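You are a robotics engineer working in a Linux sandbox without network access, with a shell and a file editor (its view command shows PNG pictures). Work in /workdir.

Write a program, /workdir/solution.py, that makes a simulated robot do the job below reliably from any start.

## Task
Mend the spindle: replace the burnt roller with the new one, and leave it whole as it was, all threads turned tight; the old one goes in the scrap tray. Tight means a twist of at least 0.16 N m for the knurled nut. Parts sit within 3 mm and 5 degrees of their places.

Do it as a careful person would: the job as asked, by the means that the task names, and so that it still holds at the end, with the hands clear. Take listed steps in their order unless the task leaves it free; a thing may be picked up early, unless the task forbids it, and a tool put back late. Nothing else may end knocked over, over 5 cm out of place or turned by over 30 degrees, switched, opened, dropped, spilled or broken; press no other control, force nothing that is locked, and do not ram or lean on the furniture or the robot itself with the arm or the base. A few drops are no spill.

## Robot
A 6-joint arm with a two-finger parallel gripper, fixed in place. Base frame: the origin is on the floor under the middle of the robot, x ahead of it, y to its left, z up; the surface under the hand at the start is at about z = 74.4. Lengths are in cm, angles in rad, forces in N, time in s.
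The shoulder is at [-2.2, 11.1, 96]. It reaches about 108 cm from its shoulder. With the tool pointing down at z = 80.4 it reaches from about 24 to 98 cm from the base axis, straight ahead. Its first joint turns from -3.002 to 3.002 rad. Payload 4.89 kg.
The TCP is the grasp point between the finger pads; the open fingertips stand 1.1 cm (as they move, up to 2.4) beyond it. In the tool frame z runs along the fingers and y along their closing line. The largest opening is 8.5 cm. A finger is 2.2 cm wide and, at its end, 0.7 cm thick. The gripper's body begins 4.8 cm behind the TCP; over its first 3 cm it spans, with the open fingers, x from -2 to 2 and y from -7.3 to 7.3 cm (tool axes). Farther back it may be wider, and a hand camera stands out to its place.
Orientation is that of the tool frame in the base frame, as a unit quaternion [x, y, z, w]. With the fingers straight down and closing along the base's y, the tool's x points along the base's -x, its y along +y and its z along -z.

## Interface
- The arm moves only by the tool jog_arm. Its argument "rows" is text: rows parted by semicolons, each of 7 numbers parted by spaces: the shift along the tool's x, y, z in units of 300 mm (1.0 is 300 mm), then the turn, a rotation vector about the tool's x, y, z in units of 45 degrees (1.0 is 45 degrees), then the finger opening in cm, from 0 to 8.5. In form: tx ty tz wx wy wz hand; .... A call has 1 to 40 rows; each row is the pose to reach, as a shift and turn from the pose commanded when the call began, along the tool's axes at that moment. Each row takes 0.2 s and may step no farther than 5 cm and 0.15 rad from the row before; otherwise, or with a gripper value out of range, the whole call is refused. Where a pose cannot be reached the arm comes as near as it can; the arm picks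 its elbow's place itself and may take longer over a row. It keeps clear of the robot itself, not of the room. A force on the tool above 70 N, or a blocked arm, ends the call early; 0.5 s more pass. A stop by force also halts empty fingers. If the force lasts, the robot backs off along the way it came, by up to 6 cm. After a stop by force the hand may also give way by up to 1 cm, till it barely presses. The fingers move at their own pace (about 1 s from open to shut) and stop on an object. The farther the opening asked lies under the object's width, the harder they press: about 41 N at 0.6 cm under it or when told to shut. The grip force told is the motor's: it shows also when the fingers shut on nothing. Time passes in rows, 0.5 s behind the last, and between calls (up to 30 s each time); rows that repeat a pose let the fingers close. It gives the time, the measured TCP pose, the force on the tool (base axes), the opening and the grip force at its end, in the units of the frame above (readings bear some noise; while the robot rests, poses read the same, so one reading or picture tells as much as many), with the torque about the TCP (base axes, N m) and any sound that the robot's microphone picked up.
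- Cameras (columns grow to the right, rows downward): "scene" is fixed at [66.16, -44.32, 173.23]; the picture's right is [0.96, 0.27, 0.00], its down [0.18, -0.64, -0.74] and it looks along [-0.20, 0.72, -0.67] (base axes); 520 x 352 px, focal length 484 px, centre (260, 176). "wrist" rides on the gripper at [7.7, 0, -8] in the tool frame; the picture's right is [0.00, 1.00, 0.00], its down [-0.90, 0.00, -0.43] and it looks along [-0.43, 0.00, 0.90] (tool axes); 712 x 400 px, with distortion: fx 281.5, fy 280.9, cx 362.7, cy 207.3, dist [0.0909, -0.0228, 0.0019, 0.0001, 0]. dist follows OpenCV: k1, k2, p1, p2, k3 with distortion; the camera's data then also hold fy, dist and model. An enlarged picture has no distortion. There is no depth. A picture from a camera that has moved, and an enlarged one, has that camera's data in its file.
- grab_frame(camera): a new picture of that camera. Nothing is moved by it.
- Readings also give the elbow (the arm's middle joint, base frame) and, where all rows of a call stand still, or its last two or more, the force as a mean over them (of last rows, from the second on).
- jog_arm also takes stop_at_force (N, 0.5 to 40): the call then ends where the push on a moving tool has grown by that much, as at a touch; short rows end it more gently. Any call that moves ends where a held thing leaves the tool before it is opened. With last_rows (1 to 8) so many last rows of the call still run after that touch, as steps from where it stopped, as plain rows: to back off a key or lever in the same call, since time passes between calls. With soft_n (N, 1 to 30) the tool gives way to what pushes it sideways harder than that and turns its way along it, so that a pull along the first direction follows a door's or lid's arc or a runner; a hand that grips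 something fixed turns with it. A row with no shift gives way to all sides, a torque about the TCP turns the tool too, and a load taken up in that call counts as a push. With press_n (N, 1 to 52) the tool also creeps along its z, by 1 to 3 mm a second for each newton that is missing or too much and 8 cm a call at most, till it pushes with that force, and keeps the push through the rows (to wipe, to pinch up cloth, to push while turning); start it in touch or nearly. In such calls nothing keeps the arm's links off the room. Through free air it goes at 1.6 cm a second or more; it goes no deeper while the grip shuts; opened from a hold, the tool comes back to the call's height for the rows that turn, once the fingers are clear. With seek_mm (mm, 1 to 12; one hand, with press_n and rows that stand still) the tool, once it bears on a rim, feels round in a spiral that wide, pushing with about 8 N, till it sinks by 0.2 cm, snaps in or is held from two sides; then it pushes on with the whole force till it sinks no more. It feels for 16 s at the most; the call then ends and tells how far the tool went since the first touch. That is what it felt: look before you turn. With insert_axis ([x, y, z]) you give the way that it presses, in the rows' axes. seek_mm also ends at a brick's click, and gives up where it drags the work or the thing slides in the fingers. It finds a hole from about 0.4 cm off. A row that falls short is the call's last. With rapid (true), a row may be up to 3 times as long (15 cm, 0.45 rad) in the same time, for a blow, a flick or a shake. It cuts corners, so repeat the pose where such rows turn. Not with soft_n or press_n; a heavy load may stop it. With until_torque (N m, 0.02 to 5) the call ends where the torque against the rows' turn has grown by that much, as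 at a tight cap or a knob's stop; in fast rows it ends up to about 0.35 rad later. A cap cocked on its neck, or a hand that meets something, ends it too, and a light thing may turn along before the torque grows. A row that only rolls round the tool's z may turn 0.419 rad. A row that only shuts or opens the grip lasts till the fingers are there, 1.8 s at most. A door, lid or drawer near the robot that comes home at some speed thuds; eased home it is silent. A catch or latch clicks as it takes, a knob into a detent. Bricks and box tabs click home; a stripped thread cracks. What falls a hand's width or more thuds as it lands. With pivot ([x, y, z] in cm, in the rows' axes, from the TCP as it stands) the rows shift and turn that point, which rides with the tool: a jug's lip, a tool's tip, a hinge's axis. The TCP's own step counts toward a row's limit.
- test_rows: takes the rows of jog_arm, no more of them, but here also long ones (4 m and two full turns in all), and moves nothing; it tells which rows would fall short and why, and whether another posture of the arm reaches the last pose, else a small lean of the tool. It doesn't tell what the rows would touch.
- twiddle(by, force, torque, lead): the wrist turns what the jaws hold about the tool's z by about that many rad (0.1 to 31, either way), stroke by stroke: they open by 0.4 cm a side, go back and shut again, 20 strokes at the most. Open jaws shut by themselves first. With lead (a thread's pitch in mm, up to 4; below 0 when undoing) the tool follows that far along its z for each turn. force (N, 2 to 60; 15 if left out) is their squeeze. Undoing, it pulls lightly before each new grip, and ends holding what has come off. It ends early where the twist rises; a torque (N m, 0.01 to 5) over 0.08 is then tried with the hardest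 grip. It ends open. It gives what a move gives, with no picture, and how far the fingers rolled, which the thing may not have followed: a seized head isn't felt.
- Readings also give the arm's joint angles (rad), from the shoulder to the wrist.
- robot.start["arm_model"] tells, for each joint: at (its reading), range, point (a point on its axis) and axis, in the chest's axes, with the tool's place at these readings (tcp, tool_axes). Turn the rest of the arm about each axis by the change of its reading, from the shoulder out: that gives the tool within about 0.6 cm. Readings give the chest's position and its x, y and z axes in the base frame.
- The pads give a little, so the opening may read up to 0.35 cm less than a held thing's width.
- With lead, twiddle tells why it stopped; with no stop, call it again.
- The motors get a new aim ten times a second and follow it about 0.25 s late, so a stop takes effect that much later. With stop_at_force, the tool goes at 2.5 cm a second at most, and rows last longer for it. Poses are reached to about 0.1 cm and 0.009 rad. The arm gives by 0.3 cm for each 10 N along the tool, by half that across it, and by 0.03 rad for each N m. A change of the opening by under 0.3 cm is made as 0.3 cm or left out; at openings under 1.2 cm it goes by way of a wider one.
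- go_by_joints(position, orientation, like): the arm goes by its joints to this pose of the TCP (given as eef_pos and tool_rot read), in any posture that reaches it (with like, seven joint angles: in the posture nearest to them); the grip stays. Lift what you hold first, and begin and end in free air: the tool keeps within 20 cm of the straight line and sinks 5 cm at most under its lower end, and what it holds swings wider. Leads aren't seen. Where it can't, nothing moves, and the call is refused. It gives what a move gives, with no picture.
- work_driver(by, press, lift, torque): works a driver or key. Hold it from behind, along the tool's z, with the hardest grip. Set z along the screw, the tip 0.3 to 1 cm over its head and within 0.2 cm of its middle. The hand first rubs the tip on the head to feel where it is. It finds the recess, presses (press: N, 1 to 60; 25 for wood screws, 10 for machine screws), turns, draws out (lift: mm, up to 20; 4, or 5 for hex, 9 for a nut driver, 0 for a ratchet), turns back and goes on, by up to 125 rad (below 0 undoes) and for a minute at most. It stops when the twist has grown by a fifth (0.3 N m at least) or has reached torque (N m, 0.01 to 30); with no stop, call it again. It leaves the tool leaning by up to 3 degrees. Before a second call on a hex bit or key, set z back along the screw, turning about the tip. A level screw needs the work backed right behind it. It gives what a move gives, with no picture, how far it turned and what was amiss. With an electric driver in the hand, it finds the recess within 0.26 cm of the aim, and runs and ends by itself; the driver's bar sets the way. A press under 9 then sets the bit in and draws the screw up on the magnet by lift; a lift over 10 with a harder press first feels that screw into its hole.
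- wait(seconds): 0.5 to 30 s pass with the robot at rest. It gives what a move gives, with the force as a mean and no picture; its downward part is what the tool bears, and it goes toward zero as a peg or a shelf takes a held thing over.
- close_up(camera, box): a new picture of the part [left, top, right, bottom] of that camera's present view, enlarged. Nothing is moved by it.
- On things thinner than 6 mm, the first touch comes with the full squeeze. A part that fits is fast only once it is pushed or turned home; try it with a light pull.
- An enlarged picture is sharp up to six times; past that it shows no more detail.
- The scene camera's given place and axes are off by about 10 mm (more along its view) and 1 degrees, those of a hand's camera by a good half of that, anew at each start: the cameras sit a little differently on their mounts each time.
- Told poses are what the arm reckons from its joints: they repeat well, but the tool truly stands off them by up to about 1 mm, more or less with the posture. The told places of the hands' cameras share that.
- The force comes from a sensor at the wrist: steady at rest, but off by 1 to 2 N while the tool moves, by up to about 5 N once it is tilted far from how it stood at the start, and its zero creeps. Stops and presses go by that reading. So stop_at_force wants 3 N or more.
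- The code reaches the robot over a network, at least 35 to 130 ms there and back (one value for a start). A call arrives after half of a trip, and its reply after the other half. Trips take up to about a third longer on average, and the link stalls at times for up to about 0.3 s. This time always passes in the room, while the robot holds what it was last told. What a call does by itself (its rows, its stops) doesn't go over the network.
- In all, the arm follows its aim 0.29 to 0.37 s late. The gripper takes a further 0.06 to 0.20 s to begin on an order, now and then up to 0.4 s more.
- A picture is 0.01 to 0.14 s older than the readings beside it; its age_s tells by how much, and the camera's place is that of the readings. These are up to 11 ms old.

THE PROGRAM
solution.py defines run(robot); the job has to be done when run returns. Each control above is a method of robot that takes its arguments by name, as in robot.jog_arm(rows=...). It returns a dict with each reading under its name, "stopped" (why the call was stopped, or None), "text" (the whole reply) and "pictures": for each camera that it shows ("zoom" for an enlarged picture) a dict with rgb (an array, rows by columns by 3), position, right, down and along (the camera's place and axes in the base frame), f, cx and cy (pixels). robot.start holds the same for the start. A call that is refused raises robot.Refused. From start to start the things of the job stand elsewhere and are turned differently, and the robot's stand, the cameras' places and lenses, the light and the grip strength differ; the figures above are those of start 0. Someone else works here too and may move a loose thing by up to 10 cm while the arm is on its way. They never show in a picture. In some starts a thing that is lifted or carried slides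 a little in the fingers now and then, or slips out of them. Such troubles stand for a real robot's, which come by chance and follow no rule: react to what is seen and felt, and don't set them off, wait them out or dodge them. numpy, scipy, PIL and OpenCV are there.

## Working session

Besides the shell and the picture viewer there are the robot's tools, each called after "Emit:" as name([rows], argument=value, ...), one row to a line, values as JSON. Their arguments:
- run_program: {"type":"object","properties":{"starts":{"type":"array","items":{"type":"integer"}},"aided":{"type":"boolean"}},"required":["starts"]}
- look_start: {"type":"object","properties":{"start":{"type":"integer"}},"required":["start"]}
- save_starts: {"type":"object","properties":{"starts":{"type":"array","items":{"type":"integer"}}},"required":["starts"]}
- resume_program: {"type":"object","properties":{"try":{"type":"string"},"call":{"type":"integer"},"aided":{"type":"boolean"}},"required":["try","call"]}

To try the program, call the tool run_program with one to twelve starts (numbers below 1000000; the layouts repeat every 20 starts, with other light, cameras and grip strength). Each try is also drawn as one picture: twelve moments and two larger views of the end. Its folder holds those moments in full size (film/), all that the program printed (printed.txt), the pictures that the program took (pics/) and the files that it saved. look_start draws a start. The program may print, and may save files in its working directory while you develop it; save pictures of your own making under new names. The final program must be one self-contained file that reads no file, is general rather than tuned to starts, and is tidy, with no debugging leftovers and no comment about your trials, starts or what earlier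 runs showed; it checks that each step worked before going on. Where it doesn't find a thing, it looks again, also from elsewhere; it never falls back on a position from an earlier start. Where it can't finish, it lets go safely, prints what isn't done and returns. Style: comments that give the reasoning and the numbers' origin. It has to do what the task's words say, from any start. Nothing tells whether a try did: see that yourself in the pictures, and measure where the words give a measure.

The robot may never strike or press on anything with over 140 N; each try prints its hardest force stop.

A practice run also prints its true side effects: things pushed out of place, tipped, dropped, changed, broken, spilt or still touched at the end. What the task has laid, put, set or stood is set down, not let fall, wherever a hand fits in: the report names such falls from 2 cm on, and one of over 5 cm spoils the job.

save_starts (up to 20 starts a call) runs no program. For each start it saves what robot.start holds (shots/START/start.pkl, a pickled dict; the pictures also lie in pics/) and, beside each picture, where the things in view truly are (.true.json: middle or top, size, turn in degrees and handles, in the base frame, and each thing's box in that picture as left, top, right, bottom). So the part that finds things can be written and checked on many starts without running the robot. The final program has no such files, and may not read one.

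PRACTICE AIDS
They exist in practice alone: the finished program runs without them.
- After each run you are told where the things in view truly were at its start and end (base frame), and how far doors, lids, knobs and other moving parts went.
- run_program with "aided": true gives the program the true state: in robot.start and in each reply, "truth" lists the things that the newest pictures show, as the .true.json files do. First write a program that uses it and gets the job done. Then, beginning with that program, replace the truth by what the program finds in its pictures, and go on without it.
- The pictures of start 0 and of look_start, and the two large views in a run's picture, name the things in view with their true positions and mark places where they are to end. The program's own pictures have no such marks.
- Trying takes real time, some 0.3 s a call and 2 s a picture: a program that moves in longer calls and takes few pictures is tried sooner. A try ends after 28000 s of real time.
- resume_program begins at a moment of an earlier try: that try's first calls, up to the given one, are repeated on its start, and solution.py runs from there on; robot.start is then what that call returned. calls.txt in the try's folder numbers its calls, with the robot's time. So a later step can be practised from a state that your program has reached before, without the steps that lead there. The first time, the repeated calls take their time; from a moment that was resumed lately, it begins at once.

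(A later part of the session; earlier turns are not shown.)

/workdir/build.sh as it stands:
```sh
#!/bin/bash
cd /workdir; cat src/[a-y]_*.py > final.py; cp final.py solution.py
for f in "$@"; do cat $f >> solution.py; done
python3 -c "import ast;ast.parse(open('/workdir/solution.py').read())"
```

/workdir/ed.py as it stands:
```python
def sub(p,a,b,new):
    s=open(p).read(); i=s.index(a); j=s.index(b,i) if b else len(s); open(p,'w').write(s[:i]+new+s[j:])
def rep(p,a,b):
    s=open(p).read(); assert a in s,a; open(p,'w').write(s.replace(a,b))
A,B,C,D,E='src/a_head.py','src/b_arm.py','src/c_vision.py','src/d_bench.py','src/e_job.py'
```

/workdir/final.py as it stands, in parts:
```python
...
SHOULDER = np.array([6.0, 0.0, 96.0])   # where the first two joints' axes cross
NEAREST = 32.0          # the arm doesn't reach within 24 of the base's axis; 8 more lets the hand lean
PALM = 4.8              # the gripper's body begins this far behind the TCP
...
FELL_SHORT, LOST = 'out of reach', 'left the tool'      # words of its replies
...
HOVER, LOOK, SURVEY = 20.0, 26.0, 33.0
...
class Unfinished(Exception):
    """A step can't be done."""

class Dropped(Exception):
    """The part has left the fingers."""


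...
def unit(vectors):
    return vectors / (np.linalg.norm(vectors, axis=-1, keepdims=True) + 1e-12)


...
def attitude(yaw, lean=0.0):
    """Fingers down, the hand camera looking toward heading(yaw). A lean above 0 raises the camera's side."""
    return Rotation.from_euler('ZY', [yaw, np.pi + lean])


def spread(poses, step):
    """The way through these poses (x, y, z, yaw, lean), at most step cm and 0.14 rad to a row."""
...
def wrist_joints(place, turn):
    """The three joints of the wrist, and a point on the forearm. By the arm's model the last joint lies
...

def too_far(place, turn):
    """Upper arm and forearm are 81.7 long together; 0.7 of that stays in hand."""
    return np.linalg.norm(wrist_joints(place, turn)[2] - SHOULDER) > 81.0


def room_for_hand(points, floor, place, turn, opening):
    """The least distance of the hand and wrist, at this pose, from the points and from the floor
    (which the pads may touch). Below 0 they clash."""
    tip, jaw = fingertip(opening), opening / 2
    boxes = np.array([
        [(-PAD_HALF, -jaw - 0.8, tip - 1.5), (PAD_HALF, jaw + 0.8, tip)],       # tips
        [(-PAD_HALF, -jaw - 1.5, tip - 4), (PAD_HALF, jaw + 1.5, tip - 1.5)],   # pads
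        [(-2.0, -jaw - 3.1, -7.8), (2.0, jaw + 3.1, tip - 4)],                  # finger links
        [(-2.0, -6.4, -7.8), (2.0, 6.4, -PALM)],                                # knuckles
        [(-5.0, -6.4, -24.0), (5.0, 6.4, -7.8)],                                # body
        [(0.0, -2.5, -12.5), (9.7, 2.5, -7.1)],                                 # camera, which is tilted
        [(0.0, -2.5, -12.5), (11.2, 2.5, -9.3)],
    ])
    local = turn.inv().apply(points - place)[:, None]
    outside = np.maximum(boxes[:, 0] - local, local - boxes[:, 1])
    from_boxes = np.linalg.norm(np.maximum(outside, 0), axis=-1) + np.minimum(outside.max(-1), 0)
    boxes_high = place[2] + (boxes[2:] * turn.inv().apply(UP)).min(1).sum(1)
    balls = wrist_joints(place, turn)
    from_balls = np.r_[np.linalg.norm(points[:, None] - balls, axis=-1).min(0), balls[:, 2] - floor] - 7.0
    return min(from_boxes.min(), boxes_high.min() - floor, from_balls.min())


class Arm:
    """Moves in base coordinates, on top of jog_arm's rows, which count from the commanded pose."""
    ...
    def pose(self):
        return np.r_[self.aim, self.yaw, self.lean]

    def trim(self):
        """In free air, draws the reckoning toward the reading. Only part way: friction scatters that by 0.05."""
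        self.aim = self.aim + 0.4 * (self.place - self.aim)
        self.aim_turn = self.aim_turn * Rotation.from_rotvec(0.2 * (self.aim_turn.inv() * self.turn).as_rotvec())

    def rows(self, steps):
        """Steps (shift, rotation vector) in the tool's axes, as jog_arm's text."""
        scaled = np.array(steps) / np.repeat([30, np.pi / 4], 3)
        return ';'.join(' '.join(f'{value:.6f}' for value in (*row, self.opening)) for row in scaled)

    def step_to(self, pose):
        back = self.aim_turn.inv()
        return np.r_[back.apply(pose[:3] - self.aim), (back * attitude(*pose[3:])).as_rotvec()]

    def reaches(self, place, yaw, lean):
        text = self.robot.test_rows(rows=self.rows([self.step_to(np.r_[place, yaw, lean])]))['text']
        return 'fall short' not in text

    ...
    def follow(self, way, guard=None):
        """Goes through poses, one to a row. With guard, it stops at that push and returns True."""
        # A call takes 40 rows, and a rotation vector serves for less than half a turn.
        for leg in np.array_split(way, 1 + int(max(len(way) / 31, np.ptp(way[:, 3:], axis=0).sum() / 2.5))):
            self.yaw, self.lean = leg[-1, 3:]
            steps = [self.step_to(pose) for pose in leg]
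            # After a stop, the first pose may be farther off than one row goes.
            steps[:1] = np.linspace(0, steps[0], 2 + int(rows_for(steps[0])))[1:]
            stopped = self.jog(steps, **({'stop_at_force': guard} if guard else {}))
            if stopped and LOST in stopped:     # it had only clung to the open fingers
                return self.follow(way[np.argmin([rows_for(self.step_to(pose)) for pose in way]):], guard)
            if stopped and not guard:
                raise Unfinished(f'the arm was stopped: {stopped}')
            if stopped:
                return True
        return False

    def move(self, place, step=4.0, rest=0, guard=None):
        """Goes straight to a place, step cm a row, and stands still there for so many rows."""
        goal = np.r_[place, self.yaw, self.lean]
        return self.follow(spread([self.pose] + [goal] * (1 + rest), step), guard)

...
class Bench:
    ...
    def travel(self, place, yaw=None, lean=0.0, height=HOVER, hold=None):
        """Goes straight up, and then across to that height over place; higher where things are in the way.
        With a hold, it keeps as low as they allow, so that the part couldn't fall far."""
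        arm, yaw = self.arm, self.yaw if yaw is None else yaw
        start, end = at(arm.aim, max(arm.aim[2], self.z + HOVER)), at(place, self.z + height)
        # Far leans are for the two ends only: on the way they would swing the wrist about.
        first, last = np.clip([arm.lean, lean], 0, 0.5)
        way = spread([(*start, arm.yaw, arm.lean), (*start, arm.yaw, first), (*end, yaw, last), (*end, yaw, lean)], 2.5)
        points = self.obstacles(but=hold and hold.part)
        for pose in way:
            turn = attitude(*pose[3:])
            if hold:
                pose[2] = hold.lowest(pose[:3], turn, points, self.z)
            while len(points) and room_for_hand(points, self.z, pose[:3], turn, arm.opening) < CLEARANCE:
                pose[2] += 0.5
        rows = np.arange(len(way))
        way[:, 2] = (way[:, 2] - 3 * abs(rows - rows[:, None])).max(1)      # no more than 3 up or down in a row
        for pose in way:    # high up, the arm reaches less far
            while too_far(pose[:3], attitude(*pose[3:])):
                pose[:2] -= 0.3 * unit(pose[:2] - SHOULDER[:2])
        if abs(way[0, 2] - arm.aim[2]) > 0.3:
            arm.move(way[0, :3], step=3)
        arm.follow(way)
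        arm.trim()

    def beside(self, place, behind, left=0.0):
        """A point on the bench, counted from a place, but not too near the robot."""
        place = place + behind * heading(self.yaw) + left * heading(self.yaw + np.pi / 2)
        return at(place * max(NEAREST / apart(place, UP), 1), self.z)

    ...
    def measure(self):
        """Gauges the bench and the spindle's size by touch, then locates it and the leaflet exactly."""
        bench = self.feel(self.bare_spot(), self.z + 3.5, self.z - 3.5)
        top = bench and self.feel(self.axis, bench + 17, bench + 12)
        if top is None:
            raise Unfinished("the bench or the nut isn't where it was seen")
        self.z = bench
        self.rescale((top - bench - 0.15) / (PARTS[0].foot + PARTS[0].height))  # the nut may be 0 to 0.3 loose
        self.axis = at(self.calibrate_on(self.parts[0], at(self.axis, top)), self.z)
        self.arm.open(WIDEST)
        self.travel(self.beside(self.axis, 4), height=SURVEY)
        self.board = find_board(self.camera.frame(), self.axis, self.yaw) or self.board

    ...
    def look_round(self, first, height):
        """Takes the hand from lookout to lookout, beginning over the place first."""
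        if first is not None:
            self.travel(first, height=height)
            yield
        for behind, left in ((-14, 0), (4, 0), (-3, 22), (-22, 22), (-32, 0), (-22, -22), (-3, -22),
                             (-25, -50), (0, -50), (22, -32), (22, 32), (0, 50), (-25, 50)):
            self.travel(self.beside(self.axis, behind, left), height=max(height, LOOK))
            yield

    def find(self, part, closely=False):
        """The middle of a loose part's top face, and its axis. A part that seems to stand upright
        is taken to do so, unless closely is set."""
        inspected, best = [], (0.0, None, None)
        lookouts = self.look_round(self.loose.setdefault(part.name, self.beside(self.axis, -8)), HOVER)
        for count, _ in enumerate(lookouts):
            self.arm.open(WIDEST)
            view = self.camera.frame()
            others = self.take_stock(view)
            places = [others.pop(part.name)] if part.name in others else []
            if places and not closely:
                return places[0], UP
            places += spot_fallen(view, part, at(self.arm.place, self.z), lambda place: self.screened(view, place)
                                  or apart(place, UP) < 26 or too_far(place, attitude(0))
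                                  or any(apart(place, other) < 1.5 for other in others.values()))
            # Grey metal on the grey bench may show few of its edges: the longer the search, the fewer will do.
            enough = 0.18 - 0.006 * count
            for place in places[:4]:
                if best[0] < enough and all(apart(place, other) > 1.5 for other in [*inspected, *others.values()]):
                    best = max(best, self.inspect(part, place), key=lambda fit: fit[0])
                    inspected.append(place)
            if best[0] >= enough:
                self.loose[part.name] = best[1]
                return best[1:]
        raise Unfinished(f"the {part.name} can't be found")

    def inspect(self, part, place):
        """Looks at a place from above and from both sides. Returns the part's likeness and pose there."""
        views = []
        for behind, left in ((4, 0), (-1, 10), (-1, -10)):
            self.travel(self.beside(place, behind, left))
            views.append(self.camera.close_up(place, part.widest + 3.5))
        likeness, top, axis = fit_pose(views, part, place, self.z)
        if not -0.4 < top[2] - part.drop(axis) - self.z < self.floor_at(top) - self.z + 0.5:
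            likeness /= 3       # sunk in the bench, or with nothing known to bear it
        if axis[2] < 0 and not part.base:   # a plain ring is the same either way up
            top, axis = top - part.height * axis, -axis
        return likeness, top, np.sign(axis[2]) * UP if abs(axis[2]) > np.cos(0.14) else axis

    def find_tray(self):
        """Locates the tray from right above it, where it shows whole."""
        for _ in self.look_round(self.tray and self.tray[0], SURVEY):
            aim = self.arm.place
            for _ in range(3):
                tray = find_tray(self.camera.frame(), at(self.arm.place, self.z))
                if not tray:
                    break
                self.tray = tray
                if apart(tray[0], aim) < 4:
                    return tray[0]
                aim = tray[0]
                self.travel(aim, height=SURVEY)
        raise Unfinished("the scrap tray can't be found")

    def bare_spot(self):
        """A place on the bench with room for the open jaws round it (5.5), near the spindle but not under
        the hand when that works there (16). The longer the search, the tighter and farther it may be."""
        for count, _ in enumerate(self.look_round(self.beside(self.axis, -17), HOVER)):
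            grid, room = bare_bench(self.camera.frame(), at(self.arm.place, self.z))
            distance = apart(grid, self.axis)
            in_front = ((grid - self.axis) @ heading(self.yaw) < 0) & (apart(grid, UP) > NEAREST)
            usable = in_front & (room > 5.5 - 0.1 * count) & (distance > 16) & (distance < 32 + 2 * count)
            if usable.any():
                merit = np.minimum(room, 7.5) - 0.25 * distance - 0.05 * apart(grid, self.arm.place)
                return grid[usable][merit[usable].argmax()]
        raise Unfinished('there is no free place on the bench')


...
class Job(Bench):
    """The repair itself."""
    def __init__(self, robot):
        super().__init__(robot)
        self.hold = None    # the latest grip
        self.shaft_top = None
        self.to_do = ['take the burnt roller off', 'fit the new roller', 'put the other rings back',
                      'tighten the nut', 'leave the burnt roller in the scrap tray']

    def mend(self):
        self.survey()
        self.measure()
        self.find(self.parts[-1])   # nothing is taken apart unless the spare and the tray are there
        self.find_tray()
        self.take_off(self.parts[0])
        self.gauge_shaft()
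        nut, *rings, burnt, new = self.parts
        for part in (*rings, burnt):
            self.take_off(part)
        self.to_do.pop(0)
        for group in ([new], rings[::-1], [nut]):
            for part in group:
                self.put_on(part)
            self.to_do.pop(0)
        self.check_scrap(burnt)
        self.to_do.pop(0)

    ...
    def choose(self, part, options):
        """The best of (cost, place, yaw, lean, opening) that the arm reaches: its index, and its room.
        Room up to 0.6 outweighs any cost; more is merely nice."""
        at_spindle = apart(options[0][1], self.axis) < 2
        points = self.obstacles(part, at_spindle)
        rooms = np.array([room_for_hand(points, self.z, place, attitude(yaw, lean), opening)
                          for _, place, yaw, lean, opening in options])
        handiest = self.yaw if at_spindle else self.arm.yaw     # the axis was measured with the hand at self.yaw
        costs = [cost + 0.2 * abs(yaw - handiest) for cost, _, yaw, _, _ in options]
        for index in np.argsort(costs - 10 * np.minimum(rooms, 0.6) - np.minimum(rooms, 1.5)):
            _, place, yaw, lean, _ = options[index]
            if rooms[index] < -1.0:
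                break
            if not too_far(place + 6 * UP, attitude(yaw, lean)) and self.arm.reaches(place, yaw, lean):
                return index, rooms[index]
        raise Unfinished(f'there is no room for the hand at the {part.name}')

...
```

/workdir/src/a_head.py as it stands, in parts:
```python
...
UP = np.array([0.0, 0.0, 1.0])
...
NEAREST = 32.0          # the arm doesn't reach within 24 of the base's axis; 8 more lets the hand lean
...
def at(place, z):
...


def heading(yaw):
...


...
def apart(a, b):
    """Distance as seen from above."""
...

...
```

Emit:
run_program(starts=[1013,2034,3055,4076,5097,6118,7139,8160,9181,10202,11223,12244])

```text
start 1013: the program ran to its end; ended at 799 s after 474 calls; force stops 0; side effects: none; picture: runs/031_start1013/film.png
truly, at the start (base frame, cm): new roller middle [21.0, 49.5, 75.6], turned -108.0 degrees; guide flange middle [34.6, 55.2, 82.8], turned -33.0 degrees; toothed pulley middle [34.6, 55.2, 86.0], turned -33.0 degrees; knurled nut middle [34.6, 55.2, 87.7], turned 57.0 degrees; burnt roller middle [34.6, 55.2, 80.6], turned -33.0 degrees; scrap tray top [39.8, 40.0, 74.6], turned -68.0 degrees; scrap tray middle [39.8, 40.0, 75.6], turned -68.0 degrees
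truly, at the end (base frame, cm): new roller middle [34.6, 55.2, 80.6], turned -109.0 degrees; guide flange middle [34.7, 55.2, 82.8], turned -33.0 degrees; brass spacer middle [34.7, 55.2, 84.4], turned -43.0 degrees; toothed pulley middle [34.7, 55.2, 86.0], turned -32.0 degrees; knurled nut middle [34.6, 55.2, 87.7], turned -107.0 degrees; burnt roller middle [39.6, 40.1, 76.0], turned -68.0 degrees; scrap tray top [39.8, 40.0, 74.6], turned -68.0 degrees; scrap tray middle [39.8, 40.0, 75.6], turned -68.0 degrees
The spindle is mended, its nut is tight, and the burnt roller is in the scrap tray.

start 2034: the program ran to its end; ended at 750 s after 448 calls; force stops 0; side effects: none; picture: runs/031_start2034/film.png
truly, at the start (base frame, cm): new roller middle [42.1, 52.9, 75.4], turned 56.0 degrees; guide flange middle [55.4, 36.8, 82.1], turned -46.0 degrees; brass spacer middle [55.4, 36.8, 83.6], turned -46.0 degrees; toothed pulley middle [55.4, 36.8, 85.0], turned -46.0 degrees; knurled nut middle [55.4, 36.8, 86.7], turned -46.0 degrees; burnt roller middle [55.4, 36.8, 80.0], turned -46.0 degrees; scrap tray top [62.0, 20.2, 74.5], turned -22.0 degrees; leaflet middle [64.4, 54.6, 87.4], turned -45.0 degrees
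truly, at the end (base frame, cm): new roller middle [55.4, 36.8, 80.0], turned 45.0 degrees; guide flange middle [55.5, 36.8, 82.1], turned -38.0 degrees; toothed pulley middle [55.4, 36.7, 85.0], turned -50.0 degrees; knurled nut middle [55.4, 36.8, 86.7], turned -158.0 degrees; burnt roller middle [61.9, 20.1, 75.8], turned -39.0 degrees; scrap tray top [62.0, 20.2, 74.5], turned -22.0 degrees; scrap tray middle [62.0, 20.2, 75.7], turned -22.0 degrees; leaflet middle [64.4, 54.6, 87.4], turned -45.0 degrees
The spindle is mended, its nut is tight, and the burnt roller is in the scrap tray.

start 3055: the program ran to its end; ended at 745 s after 447 calls; force stops 0; side effects: none; picture: runs/031_start3055/film.png
truly, at the start (base frame, cm): new roller middle [50.5, 40.0, 75.5], turned -53.0 degrees; guide flange middle [58.5, 31.2, 82.5], turned -51.0 degrees; toothed pulley middle [58.5, 31.2, 85.6], turned -51.0 degrees; knurled nut middle [58.5, 31.2, 87.3], turned -51.0 degrees; burnt roller middle [58.5, 31.2, 80.4], turned -51.0 degrees; scrap tray top [67.6, 11.7, 74.5], turned -48.0 degrees; scrap tray middle [67.6, 11.7, 75.6], turned -48.0 degrees
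truly, at the end (base frame, cm): new roller middle [58.5, 31.2, 80.4], turned -130.0 degrees; guide flange middle [58.5, 31.2, 82.5], turned -50.0 degrees; brass spacer middle [58.5, 31.2, 84.1], turned -50.0 degrees; toothed pulley middle [58.5, 31.2, 85.6], turned -50.0 degrees; knurled nut middle [58.5, 31.2, 87.3], turned 170.0 degrees; burnt roller middle [67.5, 11.7, 75.8], turned -46.0 degrees; scrap tray top [67.6, 11.7, 74.5], turned -48.0 degrees; scrap tray middle [67.6, 11.7, 75.6], turned -48.0 degrees; leaflet middle [83.5, 45.0, 87.4], turned -35.0 degrees
The spindle is mended, its nut is tight, and the burnt roller is in the scrap tray.

start 4076: the program ran to its end; ended at 848 s after 474 calls; force stops 0; side effects: none; picture: runs/031_start4076/film.png
truly, at the start (base frame, cm): new roller middle [55.3, 19.3, 76.1], turned 20.0 degrees; guide flange middle [62.6, 28.8, 82.8], turned -59.0 degrees; brass spacer middle [62.6, 28.8, 84.4], turned -59.0 degrees; toothed pulley middle [62.6, 28.8, 85.9], turned -59.0 degrees; knurled nut middle [62.6, 28.8, 87.6], turned 87.0 degrees; burnt roller middle [62.6, 28.8, 80.8], turned -59.0 degrees; scrap tray top [69.5, 3.4, 75.1], turned -59.0 degrees
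truly, at the end (base frame, cm): new roller middle [62.6, 28.9, 80.8], turned 40.0 degrees; guide flange middle [62.6, 28.9, 82.8], turned -66.0 degrees; brass spacer middle [62.5, 28.8, 84.4], turned -66.0 degrees; toothed pulley middle [62.6, 28.9, 85.9], turned -66.0 degrees; knurled nut middle [62.6, 28.8, 87.5], turned -72.0 degrees; burnt roller middle [69.4, 3.5, 76.4], turned -58.0 degrees; scrap tray top [69.5, 3.4, 75.1], turned -59.0 degrees; scrap tray middle [69.5, 3.4, 76.3], turned -59.0 degrees; leaflet middle [91.5, 34.1, 88.0], turned -49.0 degrees
The spindle is mended, its nut is tight, and the burnt roller is in the scrap tray.

start 5097: the program ran to its end; ended at 801 s after 448 calls; force stops 0; side effects: none; picture: runs/031_start5097/film.png
truly, at the start (base frame, cm): new roller middle [51.9, 63.3, 75.0], turned -62.0 degrees; guide flange middle [48.3, 54.8, 81.7], turned -39.0 degrees; brass spacer middle [48.3, 54.8, 83.2], turned -39.0 degrees; toothed pulley middle [48.3, 54.8, 84.7], turned -39.0 degrees; knurled nut middle [48.3, 54.8, 86.4], turned -39.0 degrees; burnt roller middle [48.3, 54.8, 79.7], turned -39.0 degrees; scrap tray top [54.3, 39.5, 74.0], turned -74.0 degrees; scrap tray middle [54.3, 39.5, 75.1], turned -74.0 degrees
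truly, at the end (base frame, cm): new roller middle [48.3, 54.7, 79.7], turned -64.0 degrees; guide flange middle [48.3, 54.8, 81.7], turned -42.0 degrees; toothed pulley middle [48.3, 54.8, 84.7], turned -38.0 degrees; knurled nut middle [48.3, 54.8, 86.4], turned -41.0 degrees; burnt roller middle [54.3, 39.5, 75.3], turned -74.0 degrees; scrap tray top [54.3, 39.5, 74.0], turned -74.0 degrees; scrap tray middle [54.3, 39.5, 75.1], turned -74.0 degrees; leaflet middle [72.8, 71.4, 86.9], turned -37.0 degrees
The spindle is mended, its nut is tight, and the burnt roller is in the scrap tray.

start 6118: the program ran to its end; ended at 904 s after 535 calls; force stops 0; side effects: none; picture: runs/031_start6118/film.png
truly, at the start (base frame, cm): new roller middle [31.3, 55.3, 76.1], turned 127.0 degrees; guide flange middle [43.0, 57.3, 82.7], turned -31.0 degrees; brass spacer middle [43.0, 57.3, 84.2], turned -31.0 degrees; toothed pulley middle [43.0, 57.3, 85.7], turned -31.0 degrees; knurled nut middle [43.0, 57.3, 87.3], turned -31.0 degrees; burnt roller middle [43.0, 57.3, 80.7], turned -31.0 degrees; scrap tray top [59.7, 48.0, 75.2], turned -54.0 degrees
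truly, at the end (base frame, cm): new roller middle [43.0, 57.3, 80.7], turned 55.0 degrees; guide flange middle [43.1, 57.3, 82.7], turned -52.0 degrees; toothed pulley middle [43.0, 57.2, 85.7], turned -58.0 degrees; knurled nut middle [43.0, 57.3, 87.3], turned -125.0 degrees; burnt roller middle [59.7, 48.1, 76.5], turned -45.0 degrees; scrap tray top [59.7, 48.0, 75.2], turned -54.0 degrees; scrap tray middle [59.7, 48.0, 76.4], turned -54.0 degrees; leaflet middle [65.7, 71.0, 88.1], turned -37.0 degrees
The spindle is mended, its nut is tight, and the burnt roller is in the scrap tray.

start 7139: the program ran to its end; ended at 813 s after 498 calls; force stops 0; side effects: none; picture: runs/031_start7139/film.png
truly, at the start (base frame, cm): new roller middle [49.5, 40.5, 75.7], turned -2.0 degrees; guide flange middle [60.0, 28.4, 82.8], turned -54.0 degrees; brass spacer middle [60.0, 28.4, 84.4], turned -54.0 degrees; toothed pulley middle [60.0, 28.4, 86.0], turned -54.0 degrees; knurled nut middle [60.0, 28.4, 87.7], turned -54.0 degrees; burnt roller middle [60.0, 28.4, 80.6], turned -54.0 degrees; scrap tray top [73.0, 13.4, 74.6], turned -62.0 degrees; scrap tray middle [73.0, 13.4, 75.7], turned -62.0 degrees
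truly, at the end (base frame, cm): new roller middle [60.0, 28.4, 80.6], turned -4.0 degrees; guide flange middle [60.0, 28.4, 82.8], turned -61.0 degrees; brass spacer middle [60.0, 28.5, 84.4], turned -50.0 degrees; toothed pulley middle [60.0, 28.5, 86.0], turned -54.0 degrees; knurled nut middle [60.0, 28.4, 87.7], turned -26.0 degrees; burnt roller middle [72.9, 13.4, 76.0], turned -61.0 degrees; scrap tray top [73.0, 13.4, 74.6], turned -62.0 degrees; scrap tray middle [73.0, 13.4, 75.7], turned -62.0 degrees; leaflet middle [86.5, 46.3, 87.6], turned -53.0 degrees
The spindle is mended, its nut is tight, and the burnt roller is in the scrap tray.

start 8160: the program ran to its end; ended at 750 s after 421 calls; force stops 0; side effects: none; picture: runs/031_start8160/film.png
truly, at the start (base frame, cm): new roller middle [37.4, 44.9, 75.7], turned 1.0 degrees; guide flange middle [47.7, 49.3, 82.5], turned -33.0 degrees; brass spacer middle [47.7, 49.3, 84.0], turned -33.0 degrees; toothed pulley middle [47.7, 49.3, 85.5], turned -33.0 degrees; knurled nut middle [47.7, 49.3, 87.4], turned -117.0 degrees; burnt roller middle [47.7, 49.3, 80.4], turned -33.0 degrees; scrap tray top [52.8, 31.8, 74.8], turned -53.0 degrees; scrap tray middle [52.8, 31.8, 75.9], turned -53.0 degrees
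truly, at the end (base frame, cm): new roller middle [47.7, 49.3, 80.4], turned -19.0 degrees; guide flange middle [47.6, 49.3, 82.5], turned -33.0 degrees; brass spacer middle [47.7, 49.3, 84.0], turned -33.0 degrees; toothed pulley middle [47.6, 49.3, 85.5], turned -34.0 degrees; knurled nut middle [47.7, 49.3, 87.2], turned 48.0 degrees; burnt roller middle [52.7, 31.7, 76.1], turned -48.0 degrees; scrap tray top [52.8, 31.8, 74.8], turned -53.0 degrees; scrap tray middle [52.8, 31.8, 75.9], turned -53.0 degrees
The spindle is mended, its nut is tight, and the burnt roller is in the scrap tray.

start 9181: the program ran to its end; ended at 708 s after 435 calls; force stops 0; side effects: taper nut on the floor; picture: runs/031_start9181/film.png
truly, at the start (base frame, cm): new roller middle [34.4, 65.2, 76.2], turned -133.0 degrees; guide flange middle [33.4, 56.1, 83.0], turned -31.0 degrees; brass spacer middle [33.4, 56.1, 84.5], turned -31.0 degrees; toothed pulley middle [33.4, 56.1, 86.1], turned -31.0 degrees; knurled nut middle [33.4, 56.1, 87.7], turned -31.0 degrees; burnt roller middle [33.4, 56.1, 80.9], turned -31.0 degrees; scrap tray top [39.8, 37.7, 75.2], turned -9.0 degrees; scrap tray middle [39.8, 37.7, 76.5], turned -9.0 degrees
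truly, at the end (base frame, cm): new roller middle [33.4, 56.1, 80.9], turned -151.0 degrees; guide flange middle [33.4, 56.2, 83.0], turned -31.0 degrees; brass spacer middle [33.4, 56.1, 84.5], turned -31.0 degrees; toothed pulley middle [33.4, 56.2, 86.1], turned -36.0 degrees; burnt roller middle [39.8, 37.7, 76.5], turned -17.0 degrees; scrap tray top [39.8, 37.7, 75.2], turned -9.0 degrees; scrap tray middle [39.8, 37.7, 76.5], turned -9.0 degrees
Stopped: the arm was stopped: out of reach. Not done: tighten the nut; leave the burnt roller in the scrap tray.

start 10202: the program ran to its end; ended at 789 s after 444 calls; force stops 0; side effects: none; picture: runs/031_start10202/film.png
truly, at the start (base frame, cm): new roller middle [52.0, 67.4, 76.0], turned 112.0 degrees; guide flange middle [53.2, 57.9, 83.0], turned -32.0 degrees; brass spacer middle [53.2, 57.9, 84.5], turned -32.0 degrees; toothed pulley middle [53.2, 57.9, 86.1], turned -32.0 degrees; knurled nut middle [53.2, 57.9, 87.7], turned -32.0 degrees; burnt roller middle [53.2, 57.9, 80.8], turned -32.0 degrees; scrap tray top [70.9, 49.2, 75.0], turned -57.0 degrees
truly, at the end (base frame, cm): new roller middle [53.2, 57.9, 80.8], turned 70.0 degrees; guide flange middle [53.2, 57.9, 83.0], turned -32.0 degrees; brass spacer middle [53.2, 57.9, 84.5], turned -31.0 degrees; toothed pulley middle [53.2, 58.0, 86.1], turned -39.0 degrees; knurled nut middle [53.2, 57.9, 87.7], turned 73.0 degrees; burnt roller middle [70.8, 49.3, 76.4], turned -89.0 degrees; scrap tray top [70.9, 49.2, 75.0], turned -57.0 degrees; scrap tray middle [70.9, 49.2, 76.2], turned -57.0 degrees; leaflet middle [64.6, 83.5, 87.9], turned -41.0 degrees
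The spindle is mended, its nut is tight, and the burnt roller is in the scrap tray.

start 11223: the program ran to its end; ended at 761 s after 442 calls; force stops 0; side effects: none; picture: runs/031_start11223/film.png
truly, at the start (base frame, cm): new roller middle [38.9, 39.6, 75.8], turned 160.0 degrees; guide flange middle [60.7, 41.9, 82.7], turned -41.0 degrees; brass spacer middle [60.7, 41.9, 84.3], turned -41.0 degrees; toothed pulley middle [60.7, 41.9, 85.8], turned -41.0 degrees; knurled nut middle [60.7, 41.9, 87.5], turned 84.0 degrees; burnt roller middle [60.7, 41.9, 80.6], turned -41.0 degrees; scrap tray top [82.0, 27.4, 74.7], turned -67.0 degrees
truly, at the end (base frame, cm): new roller middle [60.7, 41.9, 80.6], turned 156.0 degrees; guide flange middle [60.8, 41.9, 82.7], turned -41.0 degrees; brass spacer middle [60.8, 41.9, 84.3], turned -40.0 degrees; toothed pulley middle [60.7, 41.9, 85.8], turned -40.0 degrees; knurled nut middle [60.7, 41.9, 87.5], turned 176.0 degrees; burnt roller middle [81.9, 27.4, 76.1], turned -42.0 degrees; scrap tray top [82.1, 27.4, 74.7], turned -67.0 degrees; scrap tray middle [82.1, 27.4, 75.9], turned -67.0 degrees
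The spindle is mended, its nut is tight, and the burnt roller is in the scrap tray.

start 12244: the program ran to its end; ended at 785 s after 444 calls; force stops 0; side effects: none; picture: runs/031_start12244/film.png
truly, at the start (base frame, cm): new roller middle [58.1, 37.9, 76.0], turned -73.0 degrees; guide flange middle [59.7, 48.0, 83.2], turned -44.0 degrees; brass spacer middle [59.7, 48.0, 84.8], turned -44.0 degrees; toothed pulley middle [59.7, 48.0, 86.4], turned -44.0 degrees; knurled nut middle [59.7, 48.0, 88.3], turned -138.0 degrees; burnt roller middle [59.7, 48.0, 81.0], turned -44.0 degrees; scrap tray top [66.3, 25.7, 75.0], turned -35.0 degrees
truly, at the end (base frame, cm): new roller middle [59.8, 48.0, 81.0], turned 67.0 degrees; guide flange middle [59.7, 48.0, 83.2], turned -44.0 degrees; brass spacer middle [59.7, 48.0, 84.8], turned -51.0 degrees; toothed pulley middle [59.7, 48.1, 86.4], turned -44.0 degrees; knurled nut middle [59.7, 48.0, 88.2], turned 4.0 degrees; burnt roller middle [66.2, 25.6, 76.4], turned -47.0 degrees; scrap tray top [66.3, 25.7, 75.0], turned -35.0 degrees; scrap tray middle [66.3, 25.7, 76.3], turned -35.0 degrees; leaflet middle [81.9, 58.3, 87.9], turned -56.0 degrees
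The spindle is mended, its nut is tight, and the burnt roller is in the scrap tray.
```

```bash
cd /workdir && ls runs/031_start9181 runs/031_start9181/film | tr '\n' ' '; echo; grep -n "left the tool\|out of reach" runs/031_start9181/calls.txt | cut -c1-60; sed -n '1,2p' runs/031_start9181/calls.txt | cut -c1-200; grep -n "wait" runs/031_start*/calls.txt | cut -c1-100; tail -n 8 runs/031_start9181/calls.txt | cut -c1-120
```

```text
runs/031_start9181: calls.txt film film.png pics printed.txt solution.py  runs/031_start9181/film: 00_0s.png 01_38s.png 02_62s.png 03_98s.png 04_128s.png 05_183s.png 06_227s.png 07_315s.png 08_394s.png 09_544s.png 10_636s.png 11_708s.png 
1 4.5 s jog_arm
2 4.6 s grab_frame
runs/031_start1013/calls.txt:310:310 530.6 s wait
runs/031_start6118/calls.txt:154:154 258.1 s wait
runs/031_start6118/calls.txt:326:326 545.0 s wait
runs/031_start6118/calls.txt:358:358 597.0 s wait
runs/031_start7139/calls.txt:255:255 416.7 s wait
runs/031_start9181/calls.txt:376:376 618.4 s wait
428 695.9 s jog_arm
429 696.0 s grab_frame
430 700.1 s jog_arm
431 700.1 s grab_frame
432 703.7 s jog_arm
433 703.8 s grab_frame
434 706.7 s jog_arm
435 707.6 s jog_arm
```

View /workdir/runs/031_start9181/film.png

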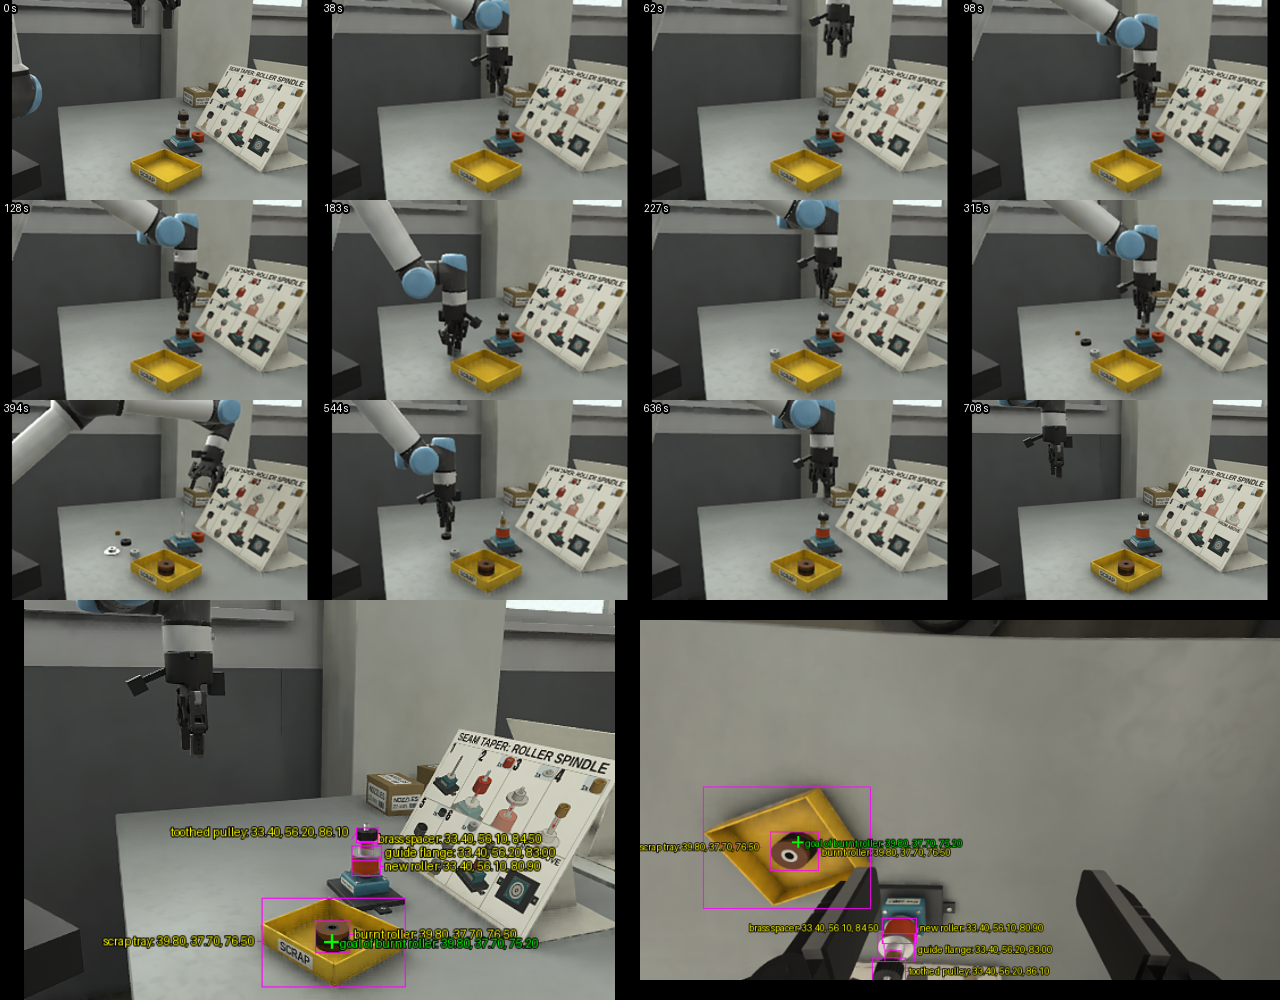

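```bash
cd /workdir && cat > dev_t.py <<'EOF'


def run(robot):
    arm = Arm(robot); np.set_printoptions(precision=1, suppress=True)
    print(robot.start['text'][:600].replace('\n', ' | '))
    for z in (80, 95, 101, 108):
        out = []
        for b in (-0.3, 0.2, 0.6, 1.0, 1.4, 1.8):
            for r in range(26, 50, 2):
                if arm.reaches(at(r * heading(b), z), arm.yaw, 0): break
            out.append(r)
        print(z, out)
    print(robot.test_rows(rows=arm.rows([arm.step_to(np.r_[at(28 * heading(1.0), 101), arm.yaw, 0])]))['text'][:300])
EOF
./build.sh dev_t.py
```

```text
(no output)
```

Emit:
resume_program(try="031_start9181", call=434)

```text
start 9181: the program ran to its end; ended at 731 s after 242 calls; force stops 0; side effects: taper nut on the floor; picture: runs/032_start9181/film.png
truly, at the start (base frame, cm): new roller middle [34.4, 65.2, 76.2], turned -133.0 degrees; guide flange middle [33.4, 56.1, 83.0], turned -31.0 degrees; brass spacer middle [33.4, 56.1, 84.5], turned -31.0 degrees; toothed pulley middle [33.4, 56.1, 86.1], turned -31.0 degrees; knurled nut middle [33.4, 56.1, 87.7], turned -31.0 degrees; burnt roller middle [33.4, 56.1, 80.9], turned -31.0 degrees; scrap tray top [39.8, 37.7, 75.2], turned -9.0 degrees; scrap tray middle [39.8, 37.7, 76.5], turned -9.0 degrees
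truly, at the end (base frame, cm): new roller middle [33.4, 56.1, 80.9], turned -151.0 degrees; guide flange middle [33.4, 56.2, 83.0], turned -31.0 degrees; brass spacer middle [33.4, 56.1, 84.5], turned -31.0 degrees; toothed pulley middle [33.4, 56.2, 86.1], turned -36.0 degrees; burnt roller middle [39.8, 37.7, 76.5], turned -17.0 degrees; scrap tray top [39.8, 37.7, 75.2], turned -9.0 degrees; scrap tray middle [39.8, 37.7, 76.5], turned -9.0 degrees
time: 706.7 | eef_pos: [10.56, 37.93, 100.78] | tool_rot: [-0.501, 0.866, 0.002, 0.0] | force: [-0.9, 0.3, -0.6] | wrist_torque: [-0.06, -0.11, 0.01] | grip_width: 8.52 | grip_force: 0.0 | joint angles: [1.089, -0.278, 0.0, 2.157, 1.881, 1.567, 0.04] | elbow: [0.01, -10.0, 136.89] | out of reach, approached as far as the arm can: row 7 (row 7: the arm would meet the robot's body; short by 2.1 cm and 0.0 rad) | joints allow a turn about the tool's z of: [2.967, -2.967] | chest position: [-0.01, -0.01, 96.01] | chest axes: [[1.0, 0.0, 0.0], [0.0, 1.0, 0.0], [0.0, 0.0, 1.0]]
80 [48, 48, 48, 36, 32, 32]
95 [48, 48, 48, 42, 38, 40]
101 [48, 48, 48, 44, 40, 44]
108 [48, 48, 48, 46, 42, 46]
would fall short: row 1 (row 1: the arm would meet the robot's body; short by 15.1 cm and 0.0 rad; no clear posture reaches the last pose from here; it does with the tool turned by [0.122, 0.227, 0.0] rad about the base axes)
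```

```bash
cd /workdir && cat > dev_t.py <<'EOF'


def run(robot):
    arm = Arm(robot); np.set_printoptions(precision=1, suppress=True)
    arm.move(at(arm.aim * 1.3, 110)); arm.move(at(66 * heading(0.7), 115))
    def ok(r, b, z, dy):
        steps = [arm.step_to(np.r_[at(66 * heading(b), z), b + dy, 0]), arm.step_to(np.r_[at(r * heading(b), z), b + dy, 0])]
        return 'fall short' not in robot.test_rows(rows=arm.rows(steps))['text']
    for dy in (0, 1.3):
        for z in (77, 83, 89, 95, 101, 108, 113):
            out = []
            for b in (-0.6, -0.2, 0.2, 0.6, 1.0, 1.4, 1.8):
                lo, hi = 22, 62
                for _ in range(5):
                    m = (lo + hi) / 2
                    lo, hi = (lo, m) if ok(m, b, z, dy) else (m, hi)
                out.append(round(hi))
            print(dy, z, out)
EOF
./build.sh dev_t.py
```

```text
(no output)
```

Emit:
resume_program(try="031_start9181", call=434)

```text
start 9181: the program ran to its end; ended at 760 s after 492 calls; force stops 0; side effects: taper nut on the floor; picture: runs/033_start9181/film.png
truly, at the start (base frame, cm): new roller middle [34.4, 65.2, 76.2], turned -133.0 degrees; guide flange middle [33.4, 56.1, 83.0], turned -31.0 degrees; brass spacer middle [33.4, 56.1, 84.5], turned -31.0 degrees; toothed pulley middle [33.4, 56.1, 86.1], turned -31.0 degrees; knurled nut middle [33.4, 56.1, 87.7], turned -31.0 degrees; burnt roller middle [33.4, 56.1, 80.9], turned -31.0 degrees; scrap tray top [39.8, 37.7, 75.2], turned -9.0 degrees; scrap tray middle [39.8, 37.7, 76.5], turned -9.0 degrees
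truly, at the end (base frame, cm): new roller middle [33.4, 56.1, 80.9], turned -151.0 degrees; guide flange middle [33.4, 56.2, 83.0], turned -31.0 degrees; brass spacer middle [33.4, 56.1, 84.5], turned -31.0 degrees; toothed pulley middle [33.4, 56.2, 86.1], turned -36.0 degrees; burnt roller middle [39.8, 37.7, 76.5], turned -17.0 degrees; scrap tray top [39.8, 37.7, 75.2], turned -9.0 degrees; scrap tray middle [39.8, 37.7, 76.5], turned -9.0 degrees; leaflet middle [48.9, 74.4, 88.1], turned -33.0 degrees
0 77 [32, 33, 33, 32, 31, 28, 26]
0 83 [30, 31, 31, 30, 28, 28, 28]
0 89 [24, 26, 27, 26, 34, 33, 34]
0 95 [24, 26, 24, 23, 38, 36, 38]
0 101 [23, 24, 24, 23, 41, 38, 41]
0 108 [23, 23, 23, 23, 42, 41, 43]
0 113 [23, 23, 23, 23, 42, 41, 43]
1.3 77 [32, 33, 33, 32, 31, 28, 26]
1.3 83 [30, 31, 31, 30, 28, 28, 28]
1.3 89 [24, 27, 27, 26, 34, 33, 34]
1.3 95 [24, 27, 27, 26, 38, 36, 38]
1.3 101 [23, 24, 24, 23, 41, 38, 41]
1.3 108 [23, 23, 23, 23, 42, 41, 43]
1.3 113 [23, 23, 23, 23, 42, 41, 43]
```

```bash
cd /workdir && cp -r src src_031 && cat > e13.py <<'EOF'
from ed import *
sub(B,'def too_far(place, turn):','def room_for_hand','''def beyond_reach(place, turn):
    """1 if a pose is too far from the robot, -1 if it is too near, else 0. Of the arm's length, 0.7 stays
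    in hand. Leaning back by much more than 0.2, the upper arm may meet the robot's body."""
    way = wrist_joints(place, turn)[2] - SHOULDER
    span = np.linalg.norm(way)
    if span > UPPER_ARM + FOREARM - 0.7:
        return 1
    at_shoulder = np.arccos(min((UPPER_ARM ** 2 + span ** 2 - FOREARM ** 2) / (2 * UPPER_ARM * span), 1))
    return -1 if at_shoulder - np.arccos(way[2] / span) > 0.2 else 0


''')
rep(A,"NEAREST = 32.0 ","UPPER_ARM, FOREARM = 42.5, 39.2\nNEAREST = 32.0 ")
rep(A,'''class Dropped(Exception):''','''class OutOfReach(Unfinished):
    """The arm has fallen short of a pose."""


class Dropped(Exception):''')
rep(B,"raise Unfinished(f'the arm was stopped: {stopped}')","raise (OutOfReach if stopped == FELL_SHORT else Unfinished)(f'a move ended early ({stopped})')")
rep(D,'''        for pose in way:    # high up, the arm reaches less far
            while too_far(pose[:3], attitude(*pose[3:])):
                pose[:2] -= 0.3 * unit(pose[:2] - SHOULDER[:2])
''','''        for pose in way:    # high up, the arm reaches neither as far nor as near as on the bench
            side = beyond_reach(pose[:3], attitude(*pose[3:]))
            while side and side == beyond_reach(pose[:3], attitude(*pose[3:])):
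                pose[:2] -= 0.3 * side * unit(pose[:2] - SHOULDER[:2])
''')
rep(D,'''        arm.follow(way)
        arm.trim()
''','''        arm.follow(spread([arm.pose, *way], 4.8))
        arm.trim()

    def look_from(self, place, height=HOVER):
        """Takes the hand to a lookout, or as near to it as the arm gets."""
        with suppress(OutOfReach):
            self.travel(place, height=height)
''')
rep(D,"self.travel(first, height=height)","self.look_from(first, height)")
rep(D,"self.travel(self.beside(self.axis, behind, left), height=max(height, LOOK))","self.look_from(self.beside(self.axis, behind, left), max(height, LOOK))")
rep(D,"self.travel(self.beside(place, behind, left))","self.look_from(self.beside(place, behind, left))")
rep(D,"self.travel(aim, height=SURVEY)","self.look_from(aim, SURVEY)")
rep(D,"self.travel(self.beside(self.axis, 4), height=SURVEY)","self.look_from(self.beside(self.axis, 4), SURVEY)")
rep(D,"too_far(place, attitude(0))","beyond_reach(place, attitude(0)) > 0")
rep(E,"not too_far(","not beyond_reach(")
sub(E,"        self.to_do = [","    def mend(self)","""        self.to_do = ['take the burnt roller off and lay it in the scrap tray', 'fit the new roller',
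                      'put the other rings back', 'put the nut back and tighten it', 'take a last look at the tray']

""")
EOF
python3 e13.py && ./build.sh dev.py && grep -n too_far final.py; python3 - <<'EOF'
import sys; sys.path.insert(0,'/workdir')
from final import *
for z in (77,83,89,95,101,108,113):
    print(z,[next(r for r in range(15,70) if all(beyond_reach(at(q*heading(b),z),attitude(b))==0 for q in range(r,70))) for b in (-0.6,-0.2,.2,.6,1,1.4,1.8)])
EOF
sed -n '/def follow/,/return False/p' src/b_arm.py
```

```text
77 [26, 27, 27, 26, 24, 21, 19]
83 [35, 36, 36, 35, 33, 30, 28]
89 [40, 41, 41, 40, 38, 36, 34]
95 [44, 45, 45, 44, 42, 40, 37]
101 [46, 47, 47, 46, 44, 42, 40]
108 [48, 49, 49, 48, 46, 44, 41]
113 [48, 49, 49, 48, 46, 44, 42]
    def follow(self, way, guard=None):
        """Goes through poses, one to a row. With guard, it stops at that push and returns True."""
        # A call takes 40 rows, and a rotation vector serves for less than half a turn.
        for leg in np.array_split(way, 1 + int(max(len(way) / 31, np.ptp(way[:, 3:], axis=0).sum() / 2.5))):
            self.yaw, self.lean = leg[-1, 3:]
            steps = [self.step_to(pose) for pose in leg]
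            # After a stop, the first pose may be farther off than one row goes.
            steps[:1] = np.linspace(0, steps[0], 2 + int(rows_for(steps[0])))[1:]
            stopped = self.jog(steps, **({'stop_at_force': guard} if guard else {}))
            if stopped and LOST in stopped:     # it had only clung to the open fingers
                return self.follow(way[np.argmin([rows_for(self.step_to(pose)) for pose in way]):], guard)
            if stopped and not guard:
                raise (OutOfReach if stopped == FELL_SHORT else Unfinished)(f'a move ended early ({stopped})')
            if stopped:
                return True
        return False
```

```bash
cd /workdir && cat > e14.py <<'EOF'
from ed import *
rep(E,"not beyond_reach(place + 6 * UP, attitude(yaw, lean)) and","beyond_reach(place + 6 * UP, attitude(yaw, lean)) < 1 and")
rep(D,"""            in_front = ((grid - self.axis) @ heading(self.yaw) < 0) & (apart(grid, UP) > NEAREST)
""","""            # It has to stay within reach even if someone moves it by 10.
            in_front = ((grid - self.axis) @ heading(self.yaw) < 0) & (apart(grid, UP) > NEAREST + 10)
""")
rep(B,"Leaning back by much more than 0.2,","Leaning back by more than 0.2,")
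EOF
python3 e14.py && cat > dev_near.py <<'EOF'

# ---- development: stand two parts near the robot, to practise the near limit of reach
_b0 = Job.bare_spot; _k = [0]
def _b1(self):
    s = _b0(self); _k[0] += 1
    b = np.arctan2(self.axis[1], self.axis[0])
    return at(34 * heading(b + (0.15 if _k[0] == 2 else -0.15)), self.z) if _k[0] in (2, 3) else s
Job.bare_spot = _b1
EOF
./build.sh dev.py dev_near.py
```

```text
(no output)
```

Emit:
run_program(starts=[9181,148], aided=true)

```text
start 9181: the program ran to its end; ended at 736 s after 439 calls; force stops 0; side effects: none; picture: runs/034_start9181/film.png
truly, at the start (base frame, cm): new roller middle [34.4, 65.2, 76.2], turned -133.0 degrees; guide flange middle [33.4, 56.1, 83.0], turned -31.0 degrees; brass spacer middle [33.4, 56.1, 84.5], turned -31.0 degrees; toothed pulley middle [33.4, 56.1, 86.1], turned -31.0 degrees; knurled nut middle [33.4, 56.1, 87.7], turned -31.0 degrees; burnt roller middle [33.4, 56.1, 80.9], turned -31.0 degrees; scrap tray top [39.8, 37.7, 75.2], turned -9.0 degrees; scrap tray middle [39.8, 37.7, 76.5], turned -9.0 degrees
truly, at the end (base frame, cm): new roller middle [33.4, 56.1, 80.9], turned -151.0 degrees; guide flange middle [33.4, 56.2, 83.0], turned -36.0 degrees; brass spacer middle [33.4, 56.2, 84.5], turned -31.0 degrees; toothed pulley middle [33.4, 56.1, 86.1], turned -37.0 degrees; knurled nut middle [33.4, 56.1, 87.7], turned -164.0 degrees; burnt roller middle [39.8, 37.8, 76.5], turned -25.0 degrees; scrap tray top [39.8, 37.7, 75.2], turned -9.0 degrees; scrap tray middle [39.8, 37.7, 76.5], turned -9.0 degrees; leaflet middle [48.9, 74.4, 88.1], turned -33.0 degrees
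                                                                                                                                                                                                                                                                                                                                                                                                                                                                                                                                                                                                                                                                                                                                                                                                                                                                                                                                                                                                                                                                                                                                                                                                                                                                                                                                                                                                                                                                                                                                                                                                                                                                                                                                                                                                                                                                                                                                                                                                                                                                                                                                                                                                                                                                                                                                                                                                                                                                                       
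SUMMARY calls 439 t 735.7 todo 0 twist (0.28 0.21) scatter 0.021 no-thread_takes:knurl@364 pecks6:knurl@362

start 148: the program ran to its end; ended at 911 s after 550 calls; force stops 0; side effects: none; picture: runs/034_start148/film.png
truly, at the start (base frame, cm): new roller middle [60.6, 16.6, 74.8], turned 67.0 degrees; guide flange middle [65.7, 22.7, 81.5], turned -58.0 degrees; brass spacer middle [65.7, 22.7, 83.0], turned -58.0 degrees; toothed pulley middle [65.7, 22.7, 84.5], turned -58.0 degrees; knurled nut middle [65.7, 22.7, 86.2], turned 139.0 degrees; burnt roller middle [65.7, 22.7, 79.5], turned -58.0 degrees; scrap tray top [76.4, 3.9, 73.9], turned -36.0 degrees; scrap tray middle [76.4, 3.9, 75.1], turned -36.0 degrees
truly, at the end (base frame, cm): new roller middle [65.7, 22.7, 79.5], turned -126.0 degrees; guide flange middle [65.7, 22.7, 81.5], turned -59.0 degrees; brass spacer middle [65.7, 22.7, 83.0], turned -55.0 degrees; toothed pulley middle [65.7, 22.7, 84.5], turned -63.0 degrees; knurled nut middle [65.7, 22.7, 86.2], turned -103.0 degrees; burnt roller middle [76.4, 3.9, 75.2], turned -37.0 degrees; scrap tray top [76.4, 3.9, 73.9], turned -36.0 degrees; scrap tray middle [76.4, 3.9, 75.1], turned -36.0 degrees
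                                                                                                                                                                                                                                                                                                                                                                                                                                                                                                                                                                                                                                                                                                                                                                                                                                                                                                                                                                                                                                                                                                                                                                                                                                                                                                                                                                                                                                                                                                                                                                                                                                                                                                                                                                                                                                                                                                                                                                                                                                                                                                                                                                                                                                                                                                                                                                                                                                                    
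SUMMARY calls 550 t 910.9 todo 0 twist (0.27 0.23) scatter 0.017 after_drop:brass@304 search29:brass@313 after_drop:brass@352 pecks3:knurl@491
```

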